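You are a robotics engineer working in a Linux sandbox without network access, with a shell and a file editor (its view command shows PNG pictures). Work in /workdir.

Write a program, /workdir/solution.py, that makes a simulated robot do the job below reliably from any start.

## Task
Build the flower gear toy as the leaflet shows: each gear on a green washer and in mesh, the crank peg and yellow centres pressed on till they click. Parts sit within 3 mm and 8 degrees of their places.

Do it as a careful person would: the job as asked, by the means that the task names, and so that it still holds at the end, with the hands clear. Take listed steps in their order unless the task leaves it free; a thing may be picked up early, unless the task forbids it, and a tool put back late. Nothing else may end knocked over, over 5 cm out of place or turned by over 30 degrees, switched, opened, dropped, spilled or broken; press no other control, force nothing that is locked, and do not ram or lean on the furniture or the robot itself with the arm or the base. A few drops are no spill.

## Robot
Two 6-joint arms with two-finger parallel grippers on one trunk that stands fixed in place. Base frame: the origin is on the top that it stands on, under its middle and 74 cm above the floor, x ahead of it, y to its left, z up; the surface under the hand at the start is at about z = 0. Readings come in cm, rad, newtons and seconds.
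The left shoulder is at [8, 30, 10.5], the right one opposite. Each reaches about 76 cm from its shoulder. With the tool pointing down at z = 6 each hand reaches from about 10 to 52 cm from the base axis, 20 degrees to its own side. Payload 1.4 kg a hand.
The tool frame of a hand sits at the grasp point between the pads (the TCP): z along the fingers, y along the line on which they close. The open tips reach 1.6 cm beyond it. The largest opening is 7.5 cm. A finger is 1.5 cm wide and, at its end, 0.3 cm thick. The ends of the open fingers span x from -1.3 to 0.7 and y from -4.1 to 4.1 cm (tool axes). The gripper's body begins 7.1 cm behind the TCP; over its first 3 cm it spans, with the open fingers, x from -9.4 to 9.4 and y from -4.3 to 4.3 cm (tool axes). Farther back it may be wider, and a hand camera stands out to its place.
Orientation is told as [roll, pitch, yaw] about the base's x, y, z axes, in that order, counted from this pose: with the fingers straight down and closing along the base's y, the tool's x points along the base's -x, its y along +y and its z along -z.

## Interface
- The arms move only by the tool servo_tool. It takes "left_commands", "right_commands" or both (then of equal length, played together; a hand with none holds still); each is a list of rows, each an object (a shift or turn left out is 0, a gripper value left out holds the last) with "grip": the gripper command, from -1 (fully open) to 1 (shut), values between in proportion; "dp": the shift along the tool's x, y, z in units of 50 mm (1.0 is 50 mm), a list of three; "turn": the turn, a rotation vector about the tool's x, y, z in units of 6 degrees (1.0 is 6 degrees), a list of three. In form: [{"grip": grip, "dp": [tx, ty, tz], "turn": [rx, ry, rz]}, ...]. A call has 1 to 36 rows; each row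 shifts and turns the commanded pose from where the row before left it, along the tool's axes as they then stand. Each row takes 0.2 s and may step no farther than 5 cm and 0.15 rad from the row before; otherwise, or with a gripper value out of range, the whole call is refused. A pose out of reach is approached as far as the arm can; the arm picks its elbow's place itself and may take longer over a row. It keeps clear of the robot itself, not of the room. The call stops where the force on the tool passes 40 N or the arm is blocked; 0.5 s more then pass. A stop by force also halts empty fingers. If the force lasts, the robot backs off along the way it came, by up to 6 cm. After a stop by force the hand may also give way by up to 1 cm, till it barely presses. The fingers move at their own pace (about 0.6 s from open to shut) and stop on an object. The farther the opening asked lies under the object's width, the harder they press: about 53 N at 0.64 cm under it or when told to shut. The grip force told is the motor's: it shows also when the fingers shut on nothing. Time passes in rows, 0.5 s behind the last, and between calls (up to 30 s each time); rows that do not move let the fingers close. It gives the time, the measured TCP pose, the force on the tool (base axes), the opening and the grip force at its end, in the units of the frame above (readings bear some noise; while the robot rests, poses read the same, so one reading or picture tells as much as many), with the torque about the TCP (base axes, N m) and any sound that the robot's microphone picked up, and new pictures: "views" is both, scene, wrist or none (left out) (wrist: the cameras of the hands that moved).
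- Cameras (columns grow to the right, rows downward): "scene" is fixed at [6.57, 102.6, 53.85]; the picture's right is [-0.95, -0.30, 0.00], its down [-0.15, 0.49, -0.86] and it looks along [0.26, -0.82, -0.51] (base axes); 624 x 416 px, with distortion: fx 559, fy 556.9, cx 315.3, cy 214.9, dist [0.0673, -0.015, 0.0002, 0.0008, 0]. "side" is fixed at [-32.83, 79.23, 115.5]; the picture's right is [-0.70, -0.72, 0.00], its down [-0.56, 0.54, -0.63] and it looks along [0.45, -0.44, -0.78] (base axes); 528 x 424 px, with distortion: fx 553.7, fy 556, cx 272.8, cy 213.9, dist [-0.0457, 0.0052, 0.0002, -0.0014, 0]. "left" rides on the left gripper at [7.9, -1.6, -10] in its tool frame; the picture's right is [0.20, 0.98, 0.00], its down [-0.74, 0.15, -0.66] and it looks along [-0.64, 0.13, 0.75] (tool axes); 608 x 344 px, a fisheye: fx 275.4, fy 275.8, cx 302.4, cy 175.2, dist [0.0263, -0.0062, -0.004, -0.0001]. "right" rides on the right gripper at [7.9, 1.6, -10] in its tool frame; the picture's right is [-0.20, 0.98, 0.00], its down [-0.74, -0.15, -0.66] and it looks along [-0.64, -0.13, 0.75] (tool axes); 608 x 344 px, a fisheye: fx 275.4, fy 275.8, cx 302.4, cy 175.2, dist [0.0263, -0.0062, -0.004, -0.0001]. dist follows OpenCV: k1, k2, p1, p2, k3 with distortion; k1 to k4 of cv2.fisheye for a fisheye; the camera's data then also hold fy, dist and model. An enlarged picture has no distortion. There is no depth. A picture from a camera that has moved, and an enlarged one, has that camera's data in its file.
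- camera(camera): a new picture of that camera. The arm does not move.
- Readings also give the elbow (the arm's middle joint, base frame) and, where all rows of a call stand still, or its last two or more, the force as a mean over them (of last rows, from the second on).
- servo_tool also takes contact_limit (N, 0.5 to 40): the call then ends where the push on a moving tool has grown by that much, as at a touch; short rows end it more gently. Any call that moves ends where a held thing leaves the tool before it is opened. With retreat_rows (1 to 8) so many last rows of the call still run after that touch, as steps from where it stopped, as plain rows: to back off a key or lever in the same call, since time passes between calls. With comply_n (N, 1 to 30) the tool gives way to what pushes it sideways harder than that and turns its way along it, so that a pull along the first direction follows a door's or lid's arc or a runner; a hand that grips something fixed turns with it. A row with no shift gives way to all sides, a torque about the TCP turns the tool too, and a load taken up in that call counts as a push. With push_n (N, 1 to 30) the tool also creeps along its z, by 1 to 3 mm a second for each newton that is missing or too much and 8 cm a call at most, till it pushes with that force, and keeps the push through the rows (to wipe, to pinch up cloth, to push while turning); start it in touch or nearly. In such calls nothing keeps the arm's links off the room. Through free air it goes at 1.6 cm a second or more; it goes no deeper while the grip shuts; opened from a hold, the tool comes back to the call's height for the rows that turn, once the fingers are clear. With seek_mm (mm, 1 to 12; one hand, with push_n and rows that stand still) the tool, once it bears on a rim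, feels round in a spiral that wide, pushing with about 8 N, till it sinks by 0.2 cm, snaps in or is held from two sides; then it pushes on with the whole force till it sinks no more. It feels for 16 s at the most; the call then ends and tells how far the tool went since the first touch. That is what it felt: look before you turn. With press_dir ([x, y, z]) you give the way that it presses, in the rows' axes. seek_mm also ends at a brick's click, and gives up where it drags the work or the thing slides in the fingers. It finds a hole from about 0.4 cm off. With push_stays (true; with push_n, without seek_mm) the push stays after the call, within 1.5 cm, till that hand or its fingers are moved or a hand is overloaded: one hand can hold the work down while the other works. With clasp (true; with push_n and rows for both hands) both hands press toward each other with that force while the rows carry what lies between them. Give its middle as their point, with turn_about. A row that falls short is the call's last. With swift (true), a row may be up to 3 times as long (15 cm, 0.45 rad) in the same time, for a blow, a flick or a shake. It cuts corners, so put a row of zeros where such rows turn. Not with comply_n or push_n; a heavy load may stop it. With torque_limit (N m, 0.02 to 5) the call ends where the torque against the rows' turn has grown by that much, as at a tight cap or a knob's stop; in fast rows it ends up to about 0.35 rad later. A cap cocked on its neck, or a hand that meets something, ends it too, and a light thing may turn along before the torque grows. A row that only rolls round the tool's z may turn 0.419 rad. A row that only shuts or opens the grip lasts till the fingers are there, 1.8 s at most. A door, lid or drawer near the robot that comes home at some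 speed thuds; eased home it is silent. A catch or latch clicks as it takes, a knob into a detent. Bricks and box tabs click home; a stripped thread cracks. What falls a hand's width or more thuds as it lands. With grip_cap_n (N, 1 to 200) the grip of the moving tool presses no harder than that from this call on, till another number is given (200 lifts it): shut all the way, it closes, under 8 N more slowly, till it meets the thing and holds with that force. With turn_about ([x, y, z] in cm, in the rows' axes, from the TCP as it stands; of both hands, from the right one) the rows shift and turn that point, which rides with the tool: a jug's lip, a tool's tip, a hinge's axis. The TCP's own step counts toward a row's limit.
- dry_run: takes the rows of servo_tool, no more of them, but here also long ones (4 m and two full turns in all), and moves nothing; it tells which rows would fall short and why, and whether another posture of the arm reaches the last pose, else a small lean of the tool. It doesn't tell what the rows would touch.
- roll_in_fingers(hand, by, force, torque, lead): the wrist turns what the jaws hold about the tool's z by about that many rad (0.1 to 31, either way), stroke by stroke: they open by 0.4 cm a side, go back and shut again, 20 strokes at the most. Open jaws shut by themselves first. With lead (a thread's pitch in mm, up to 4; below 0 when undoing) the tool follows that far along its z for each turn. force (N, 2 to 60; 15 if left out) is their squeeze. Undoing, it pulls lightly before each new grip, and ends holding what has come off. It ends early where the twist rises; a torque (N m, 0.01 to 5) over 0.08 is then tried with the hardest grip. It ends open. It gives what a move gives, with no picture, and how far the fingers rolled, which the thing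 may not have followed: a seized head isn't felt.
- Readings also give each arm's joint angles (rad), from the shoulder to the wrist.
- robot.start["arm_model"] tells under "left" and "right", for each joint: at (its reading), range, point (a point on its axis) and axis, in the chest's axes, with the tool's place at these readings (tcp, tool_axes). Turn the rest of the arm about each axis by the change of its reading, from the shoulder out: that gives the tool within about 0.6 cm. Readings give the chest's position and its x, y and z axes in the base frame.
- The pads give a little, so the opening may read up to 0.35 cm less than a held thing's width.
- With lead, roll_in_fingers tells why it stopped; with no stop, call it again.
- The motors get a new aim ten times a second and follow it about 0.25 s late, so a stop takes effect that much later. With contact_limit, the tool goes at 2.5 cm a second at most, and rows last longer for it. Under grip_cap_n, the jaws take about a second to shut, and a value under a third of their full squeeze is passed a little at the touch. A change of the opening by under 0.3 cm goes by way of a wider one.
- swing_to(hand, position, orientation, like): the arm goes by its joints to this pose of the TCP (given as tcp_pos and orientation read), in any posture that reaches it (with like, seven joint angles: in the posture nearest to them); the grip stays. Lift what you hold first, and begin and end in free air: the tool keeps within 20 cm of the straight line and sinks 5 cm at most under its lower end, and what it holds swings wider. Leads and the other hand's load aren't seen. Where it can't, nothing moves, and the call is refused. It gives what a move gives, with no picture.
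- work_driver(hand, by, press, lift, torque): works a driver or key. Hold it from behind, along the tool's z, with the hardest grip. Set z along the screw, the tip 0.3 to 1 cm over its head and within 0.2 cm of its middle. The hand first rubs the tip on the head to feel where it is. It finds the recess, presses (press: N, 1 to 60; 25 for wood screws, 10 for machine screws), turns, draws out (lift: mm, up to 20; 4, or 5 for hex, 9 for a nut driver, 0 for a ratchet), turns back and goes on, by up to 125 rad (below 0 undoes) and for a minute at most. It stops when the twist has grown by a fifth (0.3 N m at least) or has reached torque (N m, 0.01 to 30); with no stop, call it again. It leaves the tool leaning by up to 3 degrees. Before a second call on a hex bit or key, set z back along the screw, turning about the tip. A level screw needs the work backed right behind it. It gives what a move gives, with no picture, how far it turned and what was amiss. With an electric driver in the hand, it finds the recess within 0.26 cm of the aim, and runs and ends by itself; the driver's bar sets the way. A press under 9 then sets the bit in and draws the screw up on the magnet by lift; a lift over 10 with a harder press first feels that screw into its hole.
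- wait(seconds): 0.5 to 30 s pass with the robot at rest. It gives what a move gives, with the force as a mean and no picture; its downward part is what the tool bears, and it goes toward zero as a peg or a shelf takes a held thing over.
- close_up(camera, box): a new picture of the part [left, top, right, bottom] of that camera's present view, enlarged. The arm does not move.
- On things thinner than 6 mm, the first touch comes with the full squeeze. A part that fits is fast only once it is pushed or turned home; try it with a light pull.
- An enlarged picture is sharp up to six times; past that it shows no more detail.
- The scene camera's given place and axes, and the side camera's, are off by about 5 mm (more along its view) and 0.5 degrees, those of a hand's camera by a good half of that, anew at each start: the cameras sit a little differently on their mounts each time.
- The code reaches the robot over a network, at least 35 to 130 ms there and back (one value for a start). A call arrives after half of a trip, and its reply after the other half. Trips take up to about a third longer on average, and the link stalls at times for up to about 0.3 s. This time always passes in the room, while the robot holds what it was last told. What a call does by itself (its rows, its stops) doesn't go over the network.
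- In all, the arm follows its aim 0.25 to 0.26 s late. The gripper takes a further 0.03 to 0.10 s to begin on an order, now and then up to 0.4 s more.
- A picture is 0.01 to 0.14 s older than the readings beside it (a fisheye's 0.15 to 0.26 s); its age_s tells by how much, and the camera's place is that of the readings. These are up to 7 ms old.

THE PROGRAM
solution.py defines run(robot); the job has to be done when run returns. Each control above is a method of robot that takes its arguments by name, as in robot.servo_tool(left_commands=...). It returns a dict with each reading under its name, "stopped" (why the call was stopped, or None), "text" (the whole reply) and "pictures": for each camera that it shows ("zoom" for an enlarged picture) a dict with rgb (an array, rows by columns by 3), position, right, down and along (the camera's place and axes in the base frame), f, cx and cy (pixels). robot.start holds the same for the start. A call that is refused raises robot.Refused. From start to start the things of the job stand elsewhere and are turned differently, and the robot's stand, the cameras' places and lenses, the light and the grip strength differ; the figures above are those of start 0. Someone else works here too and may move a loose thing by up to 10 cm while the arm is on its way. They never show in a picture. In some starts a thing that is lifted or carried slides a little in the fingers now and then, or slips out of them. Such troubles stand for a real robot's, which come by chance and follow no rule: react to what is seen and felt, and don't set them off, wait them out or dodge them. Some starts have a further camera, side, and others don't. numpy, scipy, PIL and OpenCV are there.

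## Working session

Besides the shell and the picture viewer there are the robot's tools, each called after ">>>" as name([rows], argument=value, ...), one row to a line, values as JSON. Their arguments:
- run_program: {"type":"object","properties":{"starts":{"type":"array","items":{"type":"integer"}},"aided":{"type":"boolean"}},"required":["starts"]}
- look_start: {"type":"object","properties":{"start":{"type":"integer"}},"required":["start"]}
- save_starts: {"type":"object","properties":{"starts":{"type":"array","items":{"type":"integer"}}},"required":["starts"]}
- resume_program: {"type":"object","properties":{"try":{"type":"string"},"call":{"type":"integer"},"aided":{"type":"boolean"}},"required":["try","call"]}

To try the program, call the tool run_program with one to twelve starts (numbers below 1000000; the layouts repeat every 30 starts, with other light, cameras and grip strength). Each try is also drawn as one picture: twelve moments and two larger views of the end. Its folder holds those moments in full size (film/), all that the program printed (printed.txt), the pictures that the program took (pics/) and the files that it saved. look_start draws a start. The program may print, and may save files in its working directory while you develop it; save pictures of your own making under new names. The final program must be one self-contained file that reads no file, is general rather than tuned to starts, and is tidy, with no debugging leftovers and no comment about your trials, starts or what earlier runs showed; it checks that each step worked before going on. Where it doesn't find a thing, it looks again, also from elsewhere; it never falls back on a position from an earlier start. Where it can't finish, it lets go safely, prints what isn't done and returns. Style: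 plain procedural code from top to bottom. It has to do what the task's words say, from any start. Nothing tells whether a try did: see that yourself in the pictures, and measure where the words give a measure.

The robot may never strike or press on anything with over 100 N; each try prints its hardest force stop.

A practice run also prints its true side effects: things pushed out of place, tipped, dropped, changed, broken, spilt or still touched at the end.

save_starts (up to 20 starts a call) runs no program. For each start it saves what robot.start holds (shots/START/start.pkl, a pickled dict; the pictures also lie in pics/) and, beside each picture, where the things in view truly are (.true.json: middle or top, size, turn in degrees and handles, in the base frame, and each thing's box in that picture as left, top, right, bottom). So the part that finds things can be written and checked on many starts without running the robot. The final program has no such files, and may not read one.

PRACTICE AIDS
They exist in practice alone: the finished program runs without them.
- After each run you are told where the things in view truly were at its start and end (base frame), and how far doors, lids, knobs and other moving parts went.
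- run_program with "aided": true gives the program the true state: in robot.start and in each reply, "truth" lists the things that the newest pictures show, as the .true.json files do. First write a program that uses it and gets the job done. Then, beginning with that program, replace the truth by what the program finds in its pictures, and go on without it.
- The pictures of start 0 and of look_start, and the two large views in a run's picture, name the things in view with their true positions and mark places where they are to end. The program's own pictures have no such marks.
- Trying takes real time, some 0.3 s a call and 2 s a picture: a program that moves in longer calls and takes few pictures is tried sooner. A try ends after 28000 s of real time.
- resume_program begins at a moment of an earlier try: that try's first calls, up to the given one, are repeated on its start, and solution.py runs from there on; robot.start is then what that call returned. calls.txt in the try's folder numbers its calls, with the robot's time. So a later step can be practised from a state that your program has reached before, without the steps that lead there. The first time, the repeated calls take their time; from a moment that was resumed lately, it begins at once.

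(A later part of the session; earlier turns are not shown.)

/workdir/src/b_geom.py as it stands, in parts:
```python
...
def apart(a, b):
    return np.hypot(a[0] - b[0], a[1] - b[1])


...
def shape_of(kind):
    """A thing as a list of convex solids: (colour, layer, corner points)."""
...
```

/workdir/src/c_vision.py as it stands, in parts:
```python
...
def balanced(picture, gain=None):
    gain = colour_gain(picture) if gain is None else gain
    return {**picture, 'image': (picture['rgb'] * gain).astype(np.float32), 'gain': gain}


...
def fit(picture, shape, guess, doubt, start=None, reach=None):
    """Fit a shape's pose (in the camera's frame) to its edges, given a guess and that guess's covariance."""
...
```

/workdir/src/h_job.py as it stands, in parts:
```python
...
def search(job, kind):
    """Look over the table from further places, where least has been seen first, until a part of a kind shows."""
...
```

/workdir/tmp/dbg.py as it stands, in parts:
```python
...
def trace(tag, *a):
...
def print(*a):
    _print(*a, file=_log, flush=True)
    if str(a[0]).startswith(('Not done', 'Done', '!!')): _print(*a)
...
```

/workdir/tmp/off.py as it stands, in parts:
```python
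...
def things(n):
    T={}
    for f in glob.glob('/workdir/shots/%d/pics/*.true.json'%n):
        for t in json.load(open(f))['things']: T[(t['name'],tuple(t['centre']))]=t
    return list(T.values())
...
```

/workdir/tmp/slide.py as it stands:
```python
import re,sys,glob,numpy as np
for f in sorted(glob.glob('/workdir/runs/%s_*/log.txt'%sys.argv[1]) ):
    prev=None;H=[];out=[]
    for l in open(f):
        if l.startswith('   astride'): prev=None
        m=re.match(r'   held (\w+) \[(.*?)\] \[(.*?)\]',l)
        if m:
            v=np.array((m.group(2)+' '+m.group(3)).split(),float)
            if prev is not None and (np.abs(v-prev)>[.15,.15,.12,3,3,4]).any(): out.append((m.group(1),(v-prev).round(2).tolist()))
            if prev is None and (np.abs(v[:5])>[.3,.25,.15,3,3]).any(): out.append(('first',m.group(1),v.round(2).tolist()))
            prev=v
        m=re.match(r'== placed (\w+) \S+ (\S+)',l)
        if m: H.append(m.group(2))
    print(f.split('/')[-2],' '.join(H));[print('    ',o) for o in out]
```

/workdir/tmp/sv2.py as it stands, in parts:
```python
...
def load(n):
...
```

```bash
cd /workdir; awk '/== placed/{n++} n>=10' runs/025_start38/log.txt | cut -c1-220 | head -70; python3 tmp/slide.py 025
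```

```text
== placed blue 438s 0.03 turn 0.0 true ([31.0, 7.6, 4.2], 0, 12.0)
   go None 99 [1.45 1.5 ] 1.45
      . 440s c256 l lag [  7 -19  14 -10  -6 -15] w 7.53 F [ 2. -2.  1.]  
   board 0.62 0.62 [0. 0. 0.]
  #79 sight board len 79.5 share 0.69 noise 0.20 d [-0.31  0.62  0.16] [0.   0.   0.18]
   located red mounted 0.79 [-0.06 -0.06  0.  ]
  #80 sight red len 18.3 share 0.53 noise 0.41 d [-0.28 -0.28 -0.55] [ 0.17 -0.19 -0.03]
   mounted red [-0.   -0.01 -0.  ] [ 0.13 -0.13 -0.03]
  #81 stud [5.36 0.81 0.85 0.85 0.88 1.01 1.5  2.36 1.51 1.22 0.86 0.99] yaw - true 0
   plan teal [ 39.04 -27.81] right 2.4 lean 0 yaw 0 [15.  0.  0.]
   go 0 99 [ 2.58 14.61] 2.19
      . 453s c259 l lag [-2  2  2  7 -2  0] w 7.53 F [ 0. -0.  1.]  
   go 0 99 [11.57  3.9 ] 3.9
      . 456s c261 r lag [ 3 13 -8 -2 -1  2] w 3.16 F [-2.  0. -1.]  
   board 0.04 0.04 [0. 0. 0.]
   plan teal [ 39.3  -28.25] right 2.0 lean 0 yaw 0 [15.  0.  0.]
   go None 99 [4.16 1.  ] 1.0
      . 466s c263 r lag [  0   5  22 -20  -3   1] w 3.16 F [0. 0. 1.]  
   located teal loose 0.7 [0.   0.12 0.  ]
  #82 sight teal len 4.3 share 0.48 noise 1.08 d [-0.48  1.86 -0.32] [-0.    0.01  5.95]
      . 469s c264 r lag [10  7  7 -9  6  5] w 3.16 F [ 1. -0.  1.]  
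   located teal loose 0.73 [0. 0. 0.]
  #83 sight teal len 3.4 share 0.37 noise 1.28 d [-0.28  0.41 -0.34] [ 0.    0.02 -4.91]
      . 470s c265 r lag [ 5 13  6 -4  8  7] w 3.16 F [-0. -0.  1.]  
      . 472s c266 r lag [  6  20  13 -20   7   7] w 3.16 F [ 1. -0.  5.]  
   touch 0.13 0.5 0.07
   astride [-0.04  0.07  0.12]
      . 474s c267 r lag [ 6  3  8 -7  5  9] w 3.16 F [ 2. -1.  0.]  
      . 476s c268 r lag [ 5  3  7 -7  3  2] w 1.30 F [-0. -0.  0.]  
      . 478s c269 r lag [ -1 -22  -8   7   1   2] w 1.28 F [ 0.  0. -2.]  
   located teal held 0.49 [-0.06 -0.12  0.  ]
  #84 sight teal len 3.9 share 0.38 noise 0.20 d [ 0.25 -0.45 -0.8 ] [-0.03 -0.5   0.25]
   held teal [ 0.04 -0.04  0.06] [ 0.01 -0.02 -3.21]
      . 480s c271 r lag [  2 -17  -9   6  -1   0] w 1.28 F [-1.  0. -2.]  
   go 0 99 [4.4  4.96] 1.55
      . 484s c273 r lag [  7  13  15 -10  -5  -8] w 1.28 F [ 0. -0.  1.]  
   located teal held 0.27 [0.   0.18 0.  ]
   held teal [ 0.04 -0.04  0.06] [ 0.01 -0.02 -3.21]
      . 486s c275 r lag [  9  17  12 -11   5   2] w 1.28 F [-1.  1.  1.]  
      . 488s c276 r lag [  7  20  12 -11   4   1] w 1.28 F [ 1. -0.  5.]  
   touch -0.06 0.5 0.11
      . 489s c277 r lag [ 9  7 10 -9  4  4] w 1.28 F [0. 0. 2.]  
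      . 490s c278 r lag [ 8  7 10 -9  4  3] w 3.13 F [ 0. -1.  1.]  
      . 492s c279 r lag [  2 -15 -12  13  -1   0] w 3.13 F [ 0.  1. -2.]  
   plan teal [15.    0.14] left 0.4 lean 0 yaw -6 None
   go 0 99 [ 1.14 11.54] 1.14
      . 496s c281 r lag [ 0 -5  4  5  2  8] w 3.13 F [-0.  0. -1.]  
   go 0 99 [14.67  3.9 ] 3.09
      . 501s c283 l lag [  4   7 -15  -6   5  -8] w 3.20 F [-0.  1. -1.]  
   board 0.46 0.46 [0. 0. 0.]
  #85 sight board len 73.1 share 0.63 noise 0.20 d [-1.13  1.24  0.29] [0.19 0.13 0.19]
   plan teal [14.89  0.18] left 0.0 lean 0 yaw 0 None
   go None 99 [3.85 1.  ] 1.0
      . 504s c285 l lag [ 7 13  0 -1 10  1] w 3.20 F [-0.  0.  1.]  
   located teal loose 0.78 [ 0.06 -0.12  0.  ]
  #86 sight teal len 6.1 share 0.66 noise 0.76 d [ 0.35 -1.09 -0.2 ] [-0.03 -0.02  4.75]
      . 505s c286 l lag [ 4 13  1 -4  8  4] w 3.20 F [1. 0. 1.]  
      . 507s c287 l lag [  3  18  20 -28   9   3] w 3.20 F [ 0. -1.  6.]  
   touch 0.05 0.5 0.06
   astride [0.16 0.05 0.06]
      . 509s c288 l lag [ 6 10  8 -5  7  1] w 3.20 F [-0.  1.  2.]  
      . 511s c289 l lag [ 3  5  9 -7  7 -1] w 1.25 F [-1.  1.  1.]  
      . 513s c290 l lag [  3 -19 -12  13   0  -3] w 1.20 F [-0.  0. -2.]  
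   located teal held 0.5 [-0.12  0.06  0.  ]
  #87 sight teal len 3.1 share 0.31 noise 0.20 d [ 0.57 -0.37 -0.85] [-1.02  0.34  0.2 ]
   held teal [-0.19  0.03  0.12] [-0.11 -0.05 73.21]
   mount teal 0.0 0
   go 0 99 [5.09 1.  ] 1.0
      . 516s c293 l lag [-4 17 -7  2 -3 -5] w 1.20 F [-0. -1.  1.]  
      . 518s c294 l lag [  3  22 -12   0   5   3] w 1.20 F [ 0. -1.  1.]  
025_start17 -0.02 -0.08 -0.11 -0.12 -0.06 -0.03 0.01 -0.03 0.06 -0.06 -0.24 -0.03 -0.04 -0.02 -0.04 -0.0
     ('first', 'teal', [-0.06, 0.0, 0.38, -0.0, 0.0, -27.55])
     ('first', 'teal', [0.23, 0.04, 0.5, -0.05, 0.01, 57.21])
025_start19 -0.03 -0.09 -0.06 -0.07 -0.07 -0.07 0.02 -0.05 -0.01 0.03 -0.21 -0.02 0.01 -0.03 -0.04 -0.07
     ('first', 'green', [-0.42, -0.09, -0.01, -0.17, 0.27, 89.4])
025_start36 -0.02 -0.1 -0.07 -0.1 -0.1 -0.07 -0.08 -0.04 0.01 -0.02 0.12 -0.0 -0.0 -0.02 -0.02 -0.02
     ('first', 'green', [-0.31, -0.1, -0.03, -0.18, -0.01, 90.27])
     ('first', 'teal', [-0.09, 0.0, -0.3, -0.0, 0.0, -17.43])
     ('teal', [0.35, 0.07, 0.08, -0.11, -0.03, 0.33])
025_start38 -0.24 -0.12 -0.11 -0.08 -0.06 -0.05 -0.02 -0.04 -0.04 0.03 0.11
025_start4 -0.13 -0.13 -0.09 -0.06 -0.08 -0.02 0.02 -0.02 -0.04 -0.02 0.09 0.02 -0.03 -0.02 -0.02 -0.03
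     ('first', 'green', [-0.35, 0.11, -0.03, 0.07, -0.05, 126.55])
025_start40 -0.01 -0.04 -0.05 -0.07 -0.02 -0.05 -0.02 -0.03 -0.08 -0.03 -0.15 0.02 -0.01 -0.0 -0.02 0.01
025_start41 -0.11 -0.09 -0.06 -0.12 -0.13 -0.07 0.0 -0.04 -0.06 0.01 -0.03 0.06 -0.02 -0.02 -0.03 -0.04
     ('first', 'teal', [0.15, 0.0, 0.18, -0.0, 0.0, -59.04])
025_start7 -0.1 -0.09 -0.05 -0.16 -0.09 -0.08 -0.02 -0.0 -0.04 -0.04 0.14 0.03 -0.05 -0.01 -0.04 -0.03
     ('teal', [-0.09, -0.03, 0.18, 0.15, 0.0, -0.05])
```

```bash
cd /workdir; awk '/== placed/{n++} n>=3 && n<4' runs/025_start19/log.txt | grep -v "sight\|  board" | cut -c1-200 | head -90
```

```text
== placed green 245s -0.06 turn 0.1 true ([24.7, 8.1, 2.8], 0, 60.0)
   plan green [ 16.85 -20.51] right 1.6 lean 0 yaw -41 None
   go 0 99 [ 1.62 10.11] 1.62
      . 250s c179 l lag [  6  -3  -3   3   1 -10] w 4.25 F [1. 0. 1.]  
   go 0 99 [1.81 3.9 ] 1.81
      . 253s c181 r lag [  9   1  10   3   1 -13] w 4.96 F [-0. -0.  0.]  
   plan green [ 16.57 -20.52] right 1.2 lean 0 yaw -42 None
   go None 99 [4.13 1.  ] 1.0
      . 256s c183 r lag [  7   3  19 -18   7  -8] w 4.96 F [ 0. -0.  1.]  
   located green loose 0.83 [ 0.18 -0.06  0.  ]
      . 258s c184 r lag [  5   5  13 -17   5   1] w 4.96 F [ 0. -0.  1.]  
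      . 259s c185 r lag [  4  19  35 -52   3  -2] w 4.92 F [ 1. -3. 12.]  
   touch 0.25 0.5 0.13
   astride [0.03 0.   0.14]
      . 261s c186 r lag [  5  18  34 -48  -1  -2] w 3.18 F [ 1. -1. 12.]  
      . 263s c187 r lag [  1 -12  -7  11   1  -1] w 3.17 F [-0.  0. -2.]  
   located green held 0.58 [0.18 0.12 0.06]
   held green [-0.04  0.11 -0.01] [ 0.01 -0.11 53.74]
   mount green 1.1 0
   go 0 99 [2.64 0.8 ] 0.8
      . 267s c190 r lag [  7   6  14 -16  -4   2] w 3.17 F [1. 0. 2.]  
      . 269s c191 r lag [ 7 25 -9 -3  6  5] w 3.17 F [1. 0. 1.]  
   located green held 0.47 [0.06 0.12 0.05]
   held green [-0.04  0.11 -0.02] [ 0.02  0.03 54.29]
   over True [-0.01 -0.17  0.  ]
      . 271s c193 r lag [  9  19  11 -14   5   3] w 3.17 F [ 1. -0.  1.]  
   aligned [ 0.14 -0.06  0.34]
      . 273s c194 r lag [  9  12  18 -16   5   7] w 3.17 F [1. 0. 1.]  
   aligned [0.08 0.08 0.18]
      . 274s c195 r lag [11  9 -1 -5  4  2] w 3.17 F [2. 1. 0.]  
   aligned [-0.04 -0.22 -0.44]
      . 276s c196 r lag [ 11   4  22 -15   6  -2] w 3.17 F [ 0. -0.  1.]  
   aligned [0.12 0.21 0.01]
      . 278s c197 r lag [  9   6  15 -21   6  -2] w 3.17 F [1. 1. 1.]  
   sunk [-0.13 -0.04  2.3 ] pin 3.44
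      . 280s c198 r lag [  8  17  19 -26   8  -4] w 3.17 F [1. 0. 6.]  
   down -0.35 [-0.12  0.01  0.1 ]
      . 281s c199 r lag [  9   9  15 -16   7   3] w 3.17 F [ 1. -0.  2.]  
      . 282s c200 r lag [  9  10  13 -13  15   0] w 4.23 F [1. 1. 2.]  
      . 285s c201 r lag [  4  -5 -22  18   2  -1] w 4.25 F [-0.  0. -1.]  
   located green mounted 0.69 [0.   0.06 0.  ]
   mounted green [ 0.04  0.02 -0.07] [ 0.32 -0.1   0.23]
```

```bash
cd /workdir; awk '/== placed/{n++} n>=10' runs/025_start38/log.txt | cut -c1-200 | sed -n '71,150p'
```

```text
   board 0.54 0.54 [0. 0. 0.]
  #88 sight board len 87.6 share 0.75 noise 0.20 d [0.01 0.26 0.15] [-0.01 -0.01 -0.07]
   located teal held 0.5 [0. 0. 0.]
  #89 sight teal len 4.3 share 0.43 noise 0.20 d [ 0.2  -0.3  -0.45] [-1.1   0.07  0.53]
   held teal [-0.18  0.03  0.12] [-0.17 -0.21 73.54]
   located red mounted 0.55 [-0.   -0.06  0.  ]
  #90 sight red len 17.0 share 0.50 noise 0.39 d [-0.23 -0.19 -0.14] [ 0.12 -0.15 -0.01]
   mounted red [-0.01 -0.01  0.  ] [ 0.1  -0.1  -0.02]
   over True [-0.16  0.24 -0.12]
      . 521s c297 l lag [ 3 13 -9  5  7  1] w 1.20 F [-2.  1.  0.]  
   aligned [ 0.02  0.03 -0.25]
      . 522s c298 l lag [  2  22  13 -22   8   2] w 1.20 F [ 1. -1.  6.]  
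   sunk [0.04 0.02 0.29] pin 0.8
      . 524s c299 l lag [  3  26  19 -30   8   1] w 1.20 F [-0.  0.  7.]  {'heard': 'snap'}
   press 1.0 [ 0.05 -0.01 -0.14]
      . 526s c300 l lag [ 5 18 -4 -2  7  2] w 1.20 F [-2.  2.  2.]  
      . 527s c301 l lag [ 4 16 -5  0  4 -2] w 2.39 F [-1.  0.  1.]  
      . 529s c302 l lag [  1 -19  -8   7   0  -1] w 2.39 F [-0.  0. -2.]  
   board 0.58 0.54 [ 0.   -0.25  0.  ]
  #91 sight board len 88.1 share 0.76 noise 0.20 d [ 0.2  -1.02  0.2 ] [-0.09 -0.05 -0.12]
   located teal mounted 0.78 [ 0.   -0.12  0.  ]
  #92 sight teal len 7.9 share 0.85 noise 0.20 d [-0.02 -0.28  0.78] [ 0.61 -1.09  1.73]
   mounted teal [-0.01 -0.01  0.11] [ 0.16 -0.17  4.28]
== placed teal 529s 0.11 turn 4.3 true None
   plan yellow [35.18 78.32] left 3.6 lean 32 yaw 0 [15.  0.  0.]
   go 0 99 [0.53 7.82] 0.53
      . 544s c305 l lag [-9  7 -1  1 -2  8] w 3.62 F [0. 0. 0.]  
   board 0.0 0.0 [0. 0. 0.]
   plan yellow [35.47 78.6 ] left 3.2 lean 32 yaw 0 [15.  0.  0.]
   go None 99 [8.17 1.06] 1.06
      . 556s c307 l lag [-12  27 -37   9  -2   9] w 3.62 F [-3. -4. -1.]  
   located yellow loose 0.5 [ 0.24 -0.18  0.  ]
  #93 sight yellow len 1.3 share 0.12 noise 2.41 d [ 1.35 -2.04  0.6 ] [ 0.06 -0.04  0.02]
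      . 559s c308 l lag [-1 21 -8  0  4  5] w 3.62 F [-1. -2.  0.]  
   located yellow loose 0.51 [-0.3   0.06  0.  ]
  #94 sight yellow len 1.0 share 0.09 noise 2.46 d [-1.53  0.59  0.  ] [0.   0.03 0.57]
   plan yellow [35.47 78.6 ] left 3.6 lean 32 yaw -10 [15.  0.  0.]
   go None 99 [0.88 7.82] 0.88
      . 570s c310 l lag [ -8 -21   7  10  -1  -3] w 3.62 F [2. 4. 1.]  
   board 0.0 0.0 [0. 0. 0.]
   plan yellow [35.33 78.6 ] left 3.2 lean 32 yaw -10 [15.  0.  0.]
   go None 99 [7.95 1.06] 1.06
      . 582s c312 l lag [-14  31 -39   6  14  11] w 3.62 F [-3. -4. -1.]  
   located yellow loose 0.46 [ 0.06 -0.12  0.  ]
  #95 sight yellow len 1.1 share 0.11 noise 2.13 d [-0.2  -2.46  0.34] [ 0.03 -0.02 -0.14]
   plan yellow [35.33 78.6 ] left 3.6 lean 32 yaw 10 [15.  0.  0.]
   go None 99 [0.8  7.82] 0.8
      . 593s c314 l lag [ -5 -10  -3  20   5   5] w 3.62 F [2. 4. 1.]  
   board 0.0 0.0 [0. 0. 0.]
   plan yellow [35.26 78.67] left 3.2 lean 32 yaw 10 [15.  0.  0.]
   go None 99 [8.22 1.06] 1.06
      . 604s c316 l lag [  0  18 -12 -12 -10  -5] w 3.62 F [-3. -4. -1.]  
   located yellow loose 0.55 [0. 0. 0.]
  #96 sight yellow len 2.3 share 0.22 noise 1.74 d [-0.21 -0.89  0.41] [ 0.04 -0.01 -0.21]
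      . 607s c317 l lag [  1  15   8 -12  11   6] w 3.62 F [1. 0. 1.]  
   located yellow loose 0.52 [0. 0. 0.]
  #97 sight yellow len 1.8 share 0.17 noise 1.82 d [-0.18 -0.46  0.44] [ 0.05 -0.01 -0.06]
      . 609s c318 l lag [ -3  23 -15   8  11   6] w 3.62 F [-1. -2.  0.]  
      . 610s c319 l lag [ -3  25  10 -19  12   7] w 3.62 F [1. 0. 6.]  
   touch 0.23 0.5 0.14
   astride [ 0.25  0.22 -0.01]
      . 612s c320 l lag [ -3  29 -35  19   8   8] w 3.62 F [-0.  0.  0.]  
      . 614s c321 l lag [ -3  34 -10  -7   7   7] w 3.58 F [-0. -1.  5.]  
   touch 0.16 0.5 0.09
   astride [0.03 0.3  0.12]
      . 615s c322 l lag [ -1  25 -19  -2  10   9] w 3.60 F [-2. -1.  1.]  
      . 617s c323 l lag [ -3  29  -2 -13  10  10] w 3.60 F [-2. -3.  3.]  
   touch 0.09 0.5 0.09
   astride [0.05 0.21 0.06]
      . 619s c324 l lag [-3 30 -6 -8  2  6] w 2.63 F [-2. -3.  4.]  
! pick failed True 2.63
      . 620s c325 l lag [  0  22 -10   0   9   6] w 2.64 F [ 1. -2.  3.]  
      . 622s c326 l lag [-5 21 -5 -3  7  8] w 3.65 F [1. 1. 2.]  
      . 623s c327 l lag [ -4 -11 -37  20   3   0] w 3.65 F [-0. -0. -2.]  
   plan yellow [35.26 78.67] left 3.6 lean 32 yaw -20 [15.  0.  0.]
   go None 99 [0.55 7.82] 0.55
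      . 634s c329 l lag [ -5 -15   2  11  -3  -3] w 3.65 F [2. 4. 1.]  
   board 0.0 0.0 [0. 0. 0.]
   plan yellow [35.15 78.5 ] left 3.2 lean 32 yaw -20 [15.  0.  0.]
   go None 99 [8.24 1.06] 1.06
```

```bash
cd /workdir; awk '/== placed/{n++} n>=4 && n<5' runs/025_start19/log.txt | grep -v "sight\|  board" | cut -c1-200 | head -60; grep -c "dry run" runs/025*/log.txt;  grep -c "go failed" runs/025*/log.txt
```

```text
== placed green 285s -0.07 turn 0.2 true ([23.5, 3.6, 2.8], 0, -28.0)
   plan green [ -4.04 -21.82] right 3.8 lean 0 yaw -60 None
   dry run right hand would fall short: row 13, 14, 15, 16, 17, 18, 19, 20, 21, 22 (row 13: the arm would meet the robot's body; short by 2.0 cm and 0.035 rad; another posture of th
   dry run right hand would fall short: row 10, 11, 12, 13, 14, 15, 16, 17 (row 10: the arm would meet the robot's body; short by 1.9 cm and 0.035 rad; another posture of the arm re
   dry run right hand would fall short: row 13, 14, 15, 16, 17, 18, 19, 20, 21, 22 (row 13: the arm would meet the robot's body; short by 2.0 cm and 0.035 rad; another posture of th
   go 2.5 30 [1.45 6.4 ] 1.45
      . 291s c207 r lag [ 15   4   4 -15   2 -12] w 5.05 F [-1.  0.  1.]  {'the right forearm leant on something, up to 17 N': ''}
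   plan green [ -4.01 -21.77] right 2.4 lean 0 yaw -51 None
   dry run right hand would fall short: row 8, 10 (row 8: the arm would meet the robot's body; short by 0.6 cm and 0.017 rad; no clear posture reaches the last pose from here; it do
   dry run right hand would fall short: row 20, 22 (row 20: the arm would meet the robot's body; short by 0.3 cm and 0.0 rad; no clear posture reaches the last pose from here; it do
   dry run right hand would fall short: row 13, 14 (row 13: the arm would meet the robot's body; short by 0.4 cm and 0.0 rad; no clear posture reaches the last pose from here; it do
   dry run right hand would fall short: row 20, 22 (row 20: the arm would meet the robot's body; short by 0.3 cm and 0.0 rad; no clear posture reaches the last pose from here; it do
   dry run right hand would fall short: row 13, 14 (row 13: the arm would meet the robot's body; short by 0.4 cm and 0.0 rad; no clear posture reaches the last pose from here; it do
! go failed right [ -4.01 -21.92   3.5 ] [6.26 1.  ] 0.9999999999999941
   plan green [ -4.01 -21.77] right 3.4 lean -14 yaw 57 None
   dry run right hand would fall short: row 6, 7, 8, 9, 10, 11, 12, 13, 14, 15, 16, 17, 18, 19, 21 (row 6: the arm would meet the robot's body; short by 0.2 cm and 0.07 rad; another
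   go 0 99 [6.26 1.03] 1.03
      . 298s c215 r lag [ 12  -6  -2  -8  10 -18] w 5.05 F [-1.  2.  0.]  
   located green loose 0.84 [0.  0.3 0. ]
      . 300s c216 r lag [12  5 -1 -3  8  3] w 5.05 F [-0.  1.  1.]  
   located green loose 0.84 [ 0.   -0.06  0.  ]
      . 302s c217 r lag [  8  14   0 -13   7   4] w 5.05 F [1. 1. 1.]  
      . 304s c218 r lag [  5  30  16 -45   9   2] w 5.00 F [ 0. -3. 13.]  
   touch 0.1 0.5 0.08
   astride [-0.2   0.14  0.04]
      . 306s c219 r lag [  6  13   2 -10   8   1] w 5.04 F [-0.  1.  2.]  
      . 307s c220 r lag [  0  27  18 -41  13   2] w 5.04 F [-1. -1. 10.]  
   touch 0.1 0.5 0.07
   astride [-0.05  0.03  0.08]
      . 309s c221 r lag [ -3  27  17 -42  17   5] w 3.20 F [-1. -0.  9.]  
      . 311s c222 r lag [ -3  -6 -10   5   2   1] w 3.17 F [-0.  0. -2.]  
   located green held 0.58 [-0.06  0.    0.  ]
   held green [ 0.15  0.09 -0.  ] [   0.03    0.05 -163.12]
   mount green 1.4 70
   dry run right hand would fall short: row 11, 12, 13, 14, 15, 16, 17, 18, 19 (row 11: the arm would meet the robot's body; short by 1.6 cm and 0.052 rad; another posture of the ar
   dry run right hand would fall short: row 12, 13, 14, 15, 16, 17, 18, 19, 20, 21, 22, 23 (row 12: the arm would meet the robot's body; short by 0.5 cm and 0.017 rad; another postu
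   dry run right hand would fall short: row 11, 12, 13, 14, 15, 16, 17, 18, 19 (row 11: the arm would meet the robot's body; short by 1.6 cm and 0.052 rad; another posture of the ar
   dry run right hand would fall short: row 12, 13, 14, 15, 16, 17, 18, 19, 20, 21, 22, 23 (row 12: the arm would meet the robot's body; short by 0.4 cm and 0.017 rad; another postu
! go failed right [18.38  2.83  8.35] [13.29  0.8 ] 0.8000000000000005
   mount green 1.5 -70
   dry run right hand would fall short: row 9, 10, 11, 12, 13, 14, 15, 16, 17, 18, 19, 20 (row 9: the arm would meet the robot's body; short by 2.2 cm and 0.244 rad; another posture
   dry run right hand would fall short: row 9, 10, 11, 12, 13, 14, 15, 16, 17, 18, 19, 20, 21, 22 (row 9: the arm would meet the robot's body; short by 0.3 cm and 0.035 rad; another
   dry run right hand would fall short: row 9, 10, 11, 12, 13, 14, 15, 16, 17, 18, 19, 20 (row 9: the arm would meet the robot's body; short by 2.2 cm and 0.244 rad; another posture
   dry run right hand would fall short: row 10, 11, 12, 13, 14, 15, 16, 17, 18, 19, 20, 21, 22 (row 10: the arm would meet the robot's body; short by 1.7 cm and 0.227 rad; another p
! go failed right [18.42  2.63  8.35] [13.29  0.8 ] 0.7999999999999916
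   mount green 1.6 80
   dry run right hand would fall short: row 11, 12, 13, 14, 15, 16, 17, 18, 19 (row 11: the arm would meet the robot's body; short by 1.4 cm and 0.035 rad; another posture of the ar
   dry run right hand would fall short: row 12, 13, 14, 15, 16, 17, 18, 19, 20 (row 12: the arm would meet the robot's body; short by 1.0 cm and 0.017 rad; another posture of the ar
   dry run right hand would fall short: row 11, 12, 13, 14, 15, 16, 17, 18, 19 (row 11: the arm would meet the robot's body; short by 1.4 cm and 0.035 rad; another posture of the ar
   dry run right hand would fall short: row 13, 14, 15, 16, 17, 18, 19, 20, 21, 22, 23 (row 13: the arm would meet the robot's body; short by 1.9 cm and 0.052 rad; another posture o
! go failed right [18.36  2.83  8.35] [13.29  0.8 ] 0.799999999999988
   mount green 1.7 90
   dry run right hand would fall short: row 11, 12, 13, 14, 15, 16, 17, 18, 19 (row 11: the arm would meet the robot's body; short by 0.8 cm and 0.017 rad; another posture of the ar
   dry run right hand would fall short: row 12, 13, 14, 15, 16, 17, 18, 19, 20 (row 12: the arm would meet the robot's body; short by 0.7 cm and 0.017 rad; another posture of the ar
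   dry run right hand would fall short: row 11, 12, 13, 14, 15, 16, 17, 18, 19 (row 11: the arm would meet the robot's body; short by 0.8 cm and 0.017 rad; another posture of the ar
   dry run right hand would fall short: row 13, 14, 15, 16, 17, 18, 19, 20, 21, 22, 23 (row 13: the arm would meet the robot's body; short by 1.9 cm and 0.052 rad; another posture o
! go failed right [18.34  2.83  8.35] [13.29  0.8 ] 0.7999999999999978
      . 315s c240 r lag [  1  -5 -11   7   0   0] w 3.17 F [-0.  0. -1.]  
   dry run right hand would fall short: row 8, 9, 10, 11, 12, 13, 14, 15, 16, 17, 18, 19, 20, 21, 22 (row 8: the arm would meet the robot's body; short by 1.1 cm and 0.087 rad; anot
   dry run right hand would fall short: row 11, 12, 13, 14, 15, 16, 17, 18, 19, 20, 21, 22, 23, 24 (row 11: the arm would meet the robot's body; short by 0.5 cm and 0.052 rad; anoth
runs/025_start17/log.txt:13
runs/025_start19/log.txt:198
runs/025_start36/log.txt:0
runs/025_start38/log.txt:0
runs/025_start4/log.txt:6
runs/025_start40/log.txt:78
runs/025_start41/log.txt:0
runs/025_start7/log.txt:12
runs/025_start17/log.txt:3
runs/025_start19/log.txt:60
runs/025_start36/log.txt:0
runs/025_start38/log.txt:2
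runs/025_start4/log.txt:2
runs/025_start40/log.txt:16
runs/025_start41/log.txt:0
runs/025_start7/log.txt:3
```

```bash
cd /workdir; python3 tmp/tr.py 025_start38 93 96 97; ls runs/025_start38/; grep -h "leant\|stopped" runs/02[35]*/log.txt | cut -c1-200; awk '/== placed/{n++} n<1' runs/025_start38/log.txt | grep -v "      \. " | cut -c1-150 | head -40
```

```text
calls.txt
film
film.png
log.txt
pics
printed.txt
solution.py
trace.pkl
      . 291s c207 r lag [ 15   4   4 -15   2 -12] w 5.05 F [-1.  0.  1.]  {'the right forearm leant on something, up to 17 N': ''}
      . 320s c247 r lag [-1037   594  -167  -181   140  -240] w 3.17 F [ 0. -0. -0.] stopped in row 16 (right hand): the arm was blocked; the commanded pose is now the measured one {'the right forearm
!! stopped 319.5 c247 stopped in row 16 (right hand): the arm was blocked; the commanded pose is now the measured one green
      . 322s c250 r lag [-468  790 -449  -21  220 -488] w 3.17 F [ 1.  0. -0.] stopped in row 6 (right hand): the arm was blocked (forearm on the robot's body); the commanded pose is now the measured 
!! stopped 322.3 c250 stopped in row 6 (right hand): the arm was blocked (forearm on the robot's body); the commanded pose is now th green
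   wedge 65 0.096 0.48
   wedge 65 0.086 0.44
  #0 tips [ -2.38 -16.53 -11.02 -16.83] chi 1.8
   wedge 56 0.09 0.45
   wedge 54 0.103 0.51
  #1 tips [ 5.59 -6.7   8.28 -4.94] chi 0.7
   finds [0.23 0.24 0.52 0.24 0.57 0.54 0.21 0.55]
   board 0.61 0.56 [-0.25 -0.25  0.  ]
  #2 sight board len 84.9 share 0.76 noise 0.20 d [-3.99 -1.26 -3.19] [-1.07  1.22  0.33]
   board 0.57 0.42 [1.5  0.   0.07]
  #3 sight board len 74.4 share 0.66 noise 0.22 d [ 4.78 -0.99 -5.83] [-0.23 -0.95  4.64]
   board 0.64 0.54 [ 0.25 -0.5   0.  ]
  #4 sight board len 89.8 share 0.80 noise 0.20 d [-0.04 -2.56 -1.24] [ 0.07 -0.03 -0.11]
   board 0.62 0.51 [-0.5 -0.5  0. ]
  #5 sight board len 98.9 share 0.88 noise 0.20 d [-0.41 -2.31 -3.07] [0.26 0.08 0.02]
   board 0.04 0.01 [-2.5  -2.   -0.24]
   board 0.05 0.02 [12.   -0.5  -0.14]
   board 0.07 0.03 [-12.  -0.   0.]
   board 0.05 0.0 [ 9.25 -1.    0.24]
   leaflet 0.933952 [53. 15.] -6.000000000000001
   go 0 99 [16.51  1.5 ] 1.5
   board 0.62 0.62 [ 0.   -0.25  0.  ]
  #6 sight board len 92.3 share 0.80 noise 0.20 d [-0.4  -0.09 -0.73] [-0.07  0.1   0.13]
   go 0 99 [ 2.75 13.14] 2.16
   go 0 99 [11.71  1.5 ] 1.5
   board 0.71 0.7 [ 0.   -0.25  0.  ]
  #7 sight board len 94.9 share 0.82 noise 0.20 d [ 0.27 -0.64 -0.81] [ 0.28 -0.12 -0.38]
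   leaflet 0.9326767 [53. 15.] -6.000000000000001
   plan green [43.19 14.99] left 1.5 lean 0 yaw -14 None
   go 0 99 [ 3.   10.81] 2.18
   go 0 99 [10.14  4.94] 4.94
   board 0.44 0.42 [-0.5  0.   0. ]
  #8 sight board len 51.5 share 0.45 noise 0.20 d [-1.31 -0.46 -2.43] [ 0.08 -0.03  0.2 ]
   plan green [43.25 14.97] left 1.1 lean 0 yaw -14 None
   go None 99 [5.3 1. ] 1.0
   located green loose 0.89 [-0.18 -0.24  0.  ]
  #9 sight green len 10.7 share 0.84 noise 0.40 d [-1.59 -2.53 -0.53] [ 0.07  0.03 -0.35]
   located green loose 0.87 [0.06 0.   0.  ]
  #10 sight green len 11.3 share 0.90 noise 0.41 d [ 0.5  -0.27 -0.62] [ 0.12 -0.02 -0.23]
   touch 0.32 0.5 0.1
```

View /workdir/tmp/a.png

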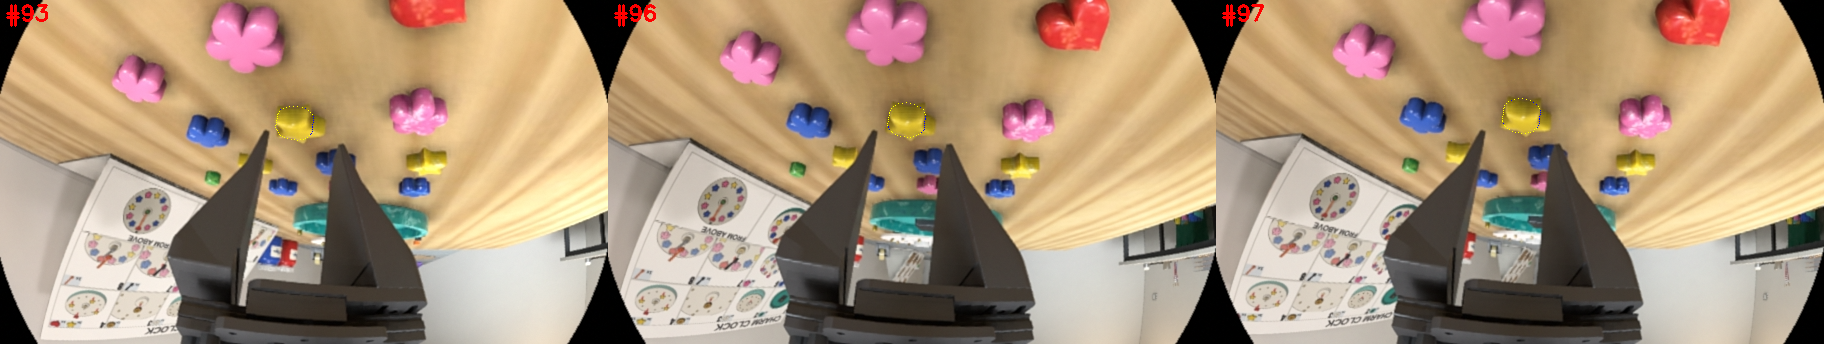

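```bash
cd /workdir/tmp; cat > st1.py <<'E'
import re,glob,numpy as np,collections
S=collections.defaultdict(list)
for f in glob.glob('/workdir/runs/02[35]_*/log.txt'):
    L=open(f).read().split('\n');far=False
    for a,b in zip(L,L[1:]):
        if a.startswith('   plan'): far='78.' in a
        m=re.match(r'   located (\w+) (\w+) (\S+)',a);n=re.search(r'len (\S+) share (\S+) noise (\S+)',b)
        if m and n: S[m.group(2),m.group(1)+('FAR' if far else '')].append([float(m.group(3)),float(n.group(2)),float(n.group(3))])
        elif m: S[m.group(2),m.group(1)+' low'].append([float(m.group(3)),0,0])
for k in sorted(S):
    v=np.array(S[k]);print(k,len(v),'score',np.percentile(v[:,0],[0,5,50,100]).round(2),'share',np.percentile(v[:,1],[0,5,50,100]).round(2),'noise',np.percentile(v[:,2],[50,95,100]).round(2))
from off import *
r=[]
for n in range(30):
    T=things(n);b=[t for t in T if t['name']=='gear board'][0]
    r.append(max((apart(t['centre'],b['centre']),t['name']) for t in T if t['name'] in('leaf washer','petal gear','flower centre','crank peg')))
print([(round(a),b[:5]) for a,b in sorted(r)[-10:]])
E
python3 st1.py
```

```text
('held', 'blue') 26 score [0.51 0.56 0.64 0.7 ] share [0.32 0.33 0.44 0.63] noise [0.39 0.53 0.55]
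('held', 'green') 180 score [0.44 0.5  0.6  0.68] share [0.32 0.41 0.55 0.66] noise [0.21 0.46 0.85]
('held', 'orange') 29 score [0.36 0.44 0.6  0.72] share [0.26 0.32 0.55 0.76] noise [0.34 0.46 0.59]
('held', 'pink') 29 score [0.5  0.53 0.62 0.68] share [0.4  0.4  0.53 0.72] noise [0.4  0.47 0.5 ]
('held', 'purple') 29 score [0.54 0.57 0.62 0.67] share [0.35 0.37 0.49 0.63] noise [0.36 0.44 0.45]
('held', 'red') 26 score [0.6  0.64 0.67 0.71] share [0.57 0.59 0.64 0.73] noise [0.38 0.44 0.49]
('held', 'teal') 32 score [0.36 0.37 0.42 0.58] share [0.   0.07 0.22 0.43] noise [0.2  1.27 1.76]
('held', 'teal low') 5 score [0.27 0.27 0.29 0.33] share [0. 0. 0. 0.] noise [0. 0. 0.]
('held', 'yellow') 161 score [0.36 0.4  0.54 0.66] share [0.   0.14 0.36 0.54] noise [0.2  0.69 1.75]
('held', 'yellow low') 2 score [0.3  0.3  0.3  0.31] share [0. 0. 0. 0.] noise [0. 0. 0.]
('loose', 'blue') 15 score [0.66 0.67 0.73 0.78] share [0.33 0.34 0.46 0.53] noise [0.42 0.62 0.63]
('loose', 'green') 127 score [0.7  0.75 0.82 0.91] share [0.03 0.08 0.84 0.95] noise [0.35 2.86 3.17]
('loose', 'green low') 4 score [0.02 0.02 0.02 0.05] share [0. 0. 0. 0.] noise [0. 0. 0.]
('loose', 'orange') 15 score [0.76 0.78 0.84 0.9 ] share [0.61 0.64 0.77 0.89] noise [0.34 0.41 0.45]
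('loose', 'pink') 15 score [0.65 0.66 0.71 0.81] share [0.55 0.56 0.72 0.79] noise [0.29 0.42 0.43]
('loose', 'pink low') 1 score [0.01 0.01 0.01 0.01] share [0. 0. 0. 0.] noise [0. 0. 0.]
('loose', 'purple') 15 score [0.57 0.58 0.69 0.77] share [0.32 0.33 0.5  0.64] noise [0.35 0.54 0.82]
('loose', 'red') 27 score [0.68 0.74 0.8  0.88] share [0.5  0.57 0.75 0.83] noise [0.38 0.56 0.77]
('loose', 'teal') 20 score [0.6  0.6  0.72 0.8 ] share [0.26 0.29 0.59 0.91] noise [0.53 1.28 1.35]
('loose', 'yellow') 113 score [0.52 0.57 0.88 0.94] share [0.03 0.17 0.81 0.98] noise [0.46 2.13 2.48]
('loose', 'yellowFAR') 10 score [0.46 0.46 0.52 0.56] share [0.09 0.1  0.15 0.29] noise [1.78 2.44 2.46]
('mounted', 'blue') 13 score [0.7  0.71 0.74 0.76] share [0.3  0.36 0.47 0.56] noise [0.51 0.67 0.72]
('mounted', 'green') 74 score [0.69 0.73 0.77 0.81] share [0.3  0.36 0.62 0.8 ] noise [0.23 0.36 0.46]
('mounted', 'orange') 13 score [0.46 0.54 0.63 0.71] share [0.19 0.27 0.43 0.5 ] noise [0.44 0.95 1.28]
('mounted', 'pink') 13 score [0.69 0.7  0.75 0.79] share [0.38 0.45 0.58 0.66] noise [0.32 0.38 0.39]
('mounted', 'purple') 13 score [0.71 0.72 0.74 0.77] share [0.44 0.45 0.48 0.55] noise [0.46 0.52 0.53]
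('mounted', 'red') 46 score [0.48 0.49 0.73 0.8 ] share [0.31 0.33 0.48 0.61] noise [0.38 0.46 0.48]
('mounted', 'teal') 13 score [0.6  0.62 0.7  0.83] share [0.41 0.48 0.65 0.93] noise [0.32 0.59 0.69]
('mounted', 'yellow') 59 score [0.58 0.6  0.72 0.85] share [0.47 0.53 0.73 0.93] noise [0.2 0.2 0.2]
[(43, 'petal'), (43, 'flowe'), (43, 'flowe'), (44, 'leaf '), (44, 'petal'), (45, 'leaf '), (45, 'petal'), (45, 'leaf '), (46, 'flowe'), (48, 'leaf ')]
```

```bash
cd /workdir/tmp; cat > st2.py <<'E'
import re,glob,numpy as np,collections
for f in sorted(glob.glob('/workdir/runs/02[35]_*/log.txt')):
    if '023_start17' in f: continue
    L=open(f).read().split('\n')
    for a,b in zip(L,L[1:]):
        if a.startswith('   plan'): plan=a
        m=re.match(r'   located (\w+) loose (\S+)',a);n=re.search(r'len (\S+) share (\S+) noise (\S+)',b)
        if m and n and m.group(1) in('yellow','green') and (float(m.group(2))<0.74 or float(n.group(2))<0.55) and '38' not in f: print(f[14:26],m.group(2),b[:60],plan[:60])
E
python3 st2.py | awk '{k=$1 $5; c[k]++; if (c[k]<5) print}'
```

```text
023_start1/l 0.76   #102 sight yellow len 3.9 share 0.51 noise 1.05 d [-2.02      plan yellow [40.92 12.37] left 0.0 lean 0 yaw 0 None
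023_start2/l 0.7   #32 sight green len 11.1 share 0.84 noise 0.35 d [ 3.08  0    plan green [ 48.79 -10.93] right 1.8 lean 10 yaw 12 None
023_start2/l 0.72   #99 sight yellow len 3.0 share 0.40 noise 1.47 d [-3.14  0    plan yellow [38.87 24.63] left 0.0 lean 0 yaw 0 None
023_start2/l 0.57   #105 sight yellow len 0.7 share 0.07 noise 2.22 d [-2.22      plan yellow [56.58 -2.42] right 3.1 lean 32 yaw 10 [27. -
023_start2/l 0.57   #106 sight yellow len 0.3 share 0.03 noise 2.48 d [-1.11 -    plan yellow [56.59 -2.3 ] right 3.2 lean 32 yaw 20 [27. -
023_start2/l 0.52   #107 sight yellow len 2.5 share 0.23 noise 2.28 d [ 3.96 -    plan yellow [55.98 -1.55] left 3.3 lean 32 yaw 10 [27. -6
023_start24/ 0.82   #99 sight yellow len 3.8 share 0.49 noise 1.10 d [-1.5   1    plan yellow [45.33  7.01] left 0.2 lean 0 yaw -40 None
023_start24/ 0.7   #105 sight yellow len 4.3 share 0.53 noise 1.04 d [-0.84      plan yellow [ 47.44 -14.2 ] right 0.7 lean 10 yaw 0 None
023_start24/ 0.56   #117 sight yellow len 6.4 share 0.62 noise 0.89 d [-2.09      plan yellow [ 58.53 -14.17] right 3.1 lean 32 yaw 10 [27.
023_start5/l 0.72   #25 sight green len 12.2 share 0.84 noise 0.54 d [ 3.62 -2    plan green [ 62.14 -35.98] right 4.3 lean 32 yaw 6 [21.  
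025_start19/ 0.88   #128 sight yellow len 3.9 share 0.51 noise 1.03 d [ 0.46 -    plan yellow [7.13 6.37] left 0.1 lean 0 yaw 30 None
025_start19/ 0.78   #168 sight yellow len 3.2 share 0.42 noise 1.25 d [-0.43 -    plan yellow [24.21 -6.17] right 0.1 lean 0 yaw -20 None
025_start19/ 0.79   #169 sight yellow len 4.0 share 0.52 noise 0.82 d [-0.15      plan yellow [24.21 -6.17] right 0.1 lean 0 yaw -20 None
025_start41/ 0.71   #96 sight yellow len 4.7 share 0.61 noise 0.23 d [ 0.12 -0    plan yellow [ 17.76 -14.98] right 0.3 lean 0 yaw -10 None
```

```bash
cd /workdir/tmp; cat > st3.py <<'E'
from tr import *
import re
np.set_printoptions(precision=2,suppress=True,linewidth=200)
for run in ('025_start38','023_start2','023_start24','023_start17','025_start19'):
    T=pickle.load(open('/workdir/runs/%s/trace.pkl'%run,'rb'));L=open('/workdir/runs/%s/log.txt'%run).read().split('\n');out=[]
    for a,b in zip(L,L[1:]):
        m=re.match(r'   located (\w+) loose (\S+)',a);n=re.search(r'#(\d+) sight',b)
        if m and n:
            _,kind,pic,pose,guess,ln,sh=T[int(n.group(1))];pic=balanced(pic,pic['gain'])
            f=fit(pic,shape_of(kind),pose,np.diag([1,1,1,.03,.03,.1])**2,None,0.3)
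            out.append('%s%s %s %.2f>%.2f'%(kind[:2],n.group(1),m.group(2),sh,f.share))
    print(run,' | '.join(out[:40]))
E
python3 st3.py
```

```text
025_start38 gr9 0.89 0.84>0.85 | gr10 0.87 0.90>0.90 | gr17 0.83 0.81>0.86 | gr23 0.78 0.87>0.82 | gr32 0.84 0.82>0.83 | gr33 0.86 0.87>0.85 | gr39 0.82 0.92>0.91 | pu45 0.69 0.46>0.47 | pi52 0.66 0.63>0.64 | re58 0.82 0.67>0.67 | re60 0.77 0.69>0.70 | or66 0.79 0.65>0.69 | or67 0.83 0.74>0.77 | bl73 0.76 0.52>0.58 | te82 0.7 0.48>0.93 | te83 0.73 0.37>0.91 | te86 0.78 0.66>1.00 | ye93 0.5 0.12>0.17 | ye94 0.51 0.09>0.18 | ye95 0.46 0.11>0.11 | ye96 0.55 0.22>0.23 | ye97 0.52 0.17>0.20 | ye98 0.46 0.13>0.25 | ye99 0.47 0.12>0.24 | ye100 0.52 0.22>0.18 | ye101 0.52 0.18>0.29 | ye102 0.56 0.29>0.29 | ye103 0.54 0.13>0.14 | ye104 0.54 0.09>0.13
023_start2 gr11 0.84 0.86>0.86 | gr18 0.81 0.81>0.83 | gr25 0.88 0.87>0.87 | gr32 0.7 0.84>0.90 | gr43 0.81 0.81>0.83 | gr44 0.8 0.81>0.88 | pu51 0.77 0.60>0.59 | pi58 0.65 0.57>0.59 | re64 0.8 0.63>0.63 | re66 0.73 0.77>0.77 | or72 0.81 0.73>0.80 | bl79 0.66 0.35>0.33 | te88 0.73 0.56>0.81 | ye99 0.72 0.40>0.83 | ye105 0.57 0.07>0.96 | ye106 0.57 0.03>0.97 | ye107 0.52 0.23>0.79 | ye108 0.54 0.09>0.76 | ye109 0.57 0.05>0.93 | ye112 0.8 0.91>0.92 | ye113 0.84 0.80>0.87 | ye122 0.79 0.81>0.88 | ye125 0.58 0.19>0.86 | ye128 0.92 0.87>0.85 | ye135 0.91 0.89>0.91 | ye142 0.8 0.46>0.79
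023_start24 gr10 0.87 0.89>0.91 | gr17 0.89 0.87>0.87 | gr24 0.81 0.84>0.86 | gr33 0.82 0.84>0.87 | gr34 0.88 0.89>0.91 | gr41 0.84 0.80>0.87 | pu48 0.69 0.35>0.55 | pi54 0.68 0.72>0.72 | re60 0.79 0.54>0.59 | re62 0.8 0.75>0.74 | or68 0.86 0.79>0.79 | bl75 0.68 0.37>0.43 | te84 0.78 0.86>0.96 | ye92 0.88 0.85>0.87 | ye99 0.82 0.49>0.94 | ye105 0.7 0.53>0.81 | ye117 0.56 0.62>0.88 | ye118 0.86 0.93>0.93 | ye119 0.93 0.93>0.93 | ye128 0.88 0.85>0.83
023_start17 gr10 0.85 0.90>0.90 | gr17 0.88 0.93>0.91 | gr23 0.73 0.08>0.88 | gr24 0.75 0.08>0.87 | gr25 0.78 0.13>0.91 | gr26 0.78 0.08>0.88 | gr27 0.77 0.06>0.90 | gr28 0.79 0.12>0.90 | gr29 0.78 0.08>0.87 | gr30 0.78 0.13>0.93 | gr31 0.79 0.09>0.85 | gr32 0.77 0.03>0.91 | gr33 0.77 0.08>0.85 | gr34 0.76 0.09>0.84 | gr35 0.74 0.03>0.88 | gr36 0.78 0.13>0.88 | gr37 0.78 0.12>0.87 | gr38 0.78 0.16>0.86 | gr39 0.78 0.12>0.86 | gr40 0.76 0.04>0.88 | gr41 0.74 0.08>0.88
025_start19 gr8 0.8 0.80>0.85 | gr9 0.82 0.80>0.77 | gr13 0.82 0.77>0.88 | gr14 0.82 0.83>0.85 | gr22 0.8 0.78>0.78 | gr23 0.8 0.74>0.74 | gr35 0.83 0.87>0.84 | gr42 0.83 0.77>0.86 | gr49 0.84 0.83>0.85 | gr50 0.84 0.81>0.84 | gr53 0.82 0.91>0.92 | gr54 0.82 0.91>0.93 | pu61 0.57 0.33>0.35 | pu62 0.58 0.32>0.34 | pi71 0.81 0.79>0.80 | pi72 0.73 0.68>0.69 | re80 0.88 0.83>0.82 | re82 0.82 0.83>0.87 | or89 0.84 0.79>0.80 | bl96 0.76 0.45>0.53 | te106 0.67 0.71>0.73 | te107 0.72 0.56>0.75 | ye115 0.89 0.85>0.90 | ye116 0.91 0.83>0.94 | ye120 0.87 0.75>0.75 | ye127 0.89 0.65>0.96 | ye128 0.88 0.51>0.92 | ye135 0.93 0.90>0.88 | ye136 0.94 0.85>0.89 | ye143 0.83 0.75>0.85 | ye163 0.88 0.85>0.94 | ye164 0.89 0.89>0.91 | ye168 0.78 0.42>0.77 | ye169 0.79 0.52>0.72
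```

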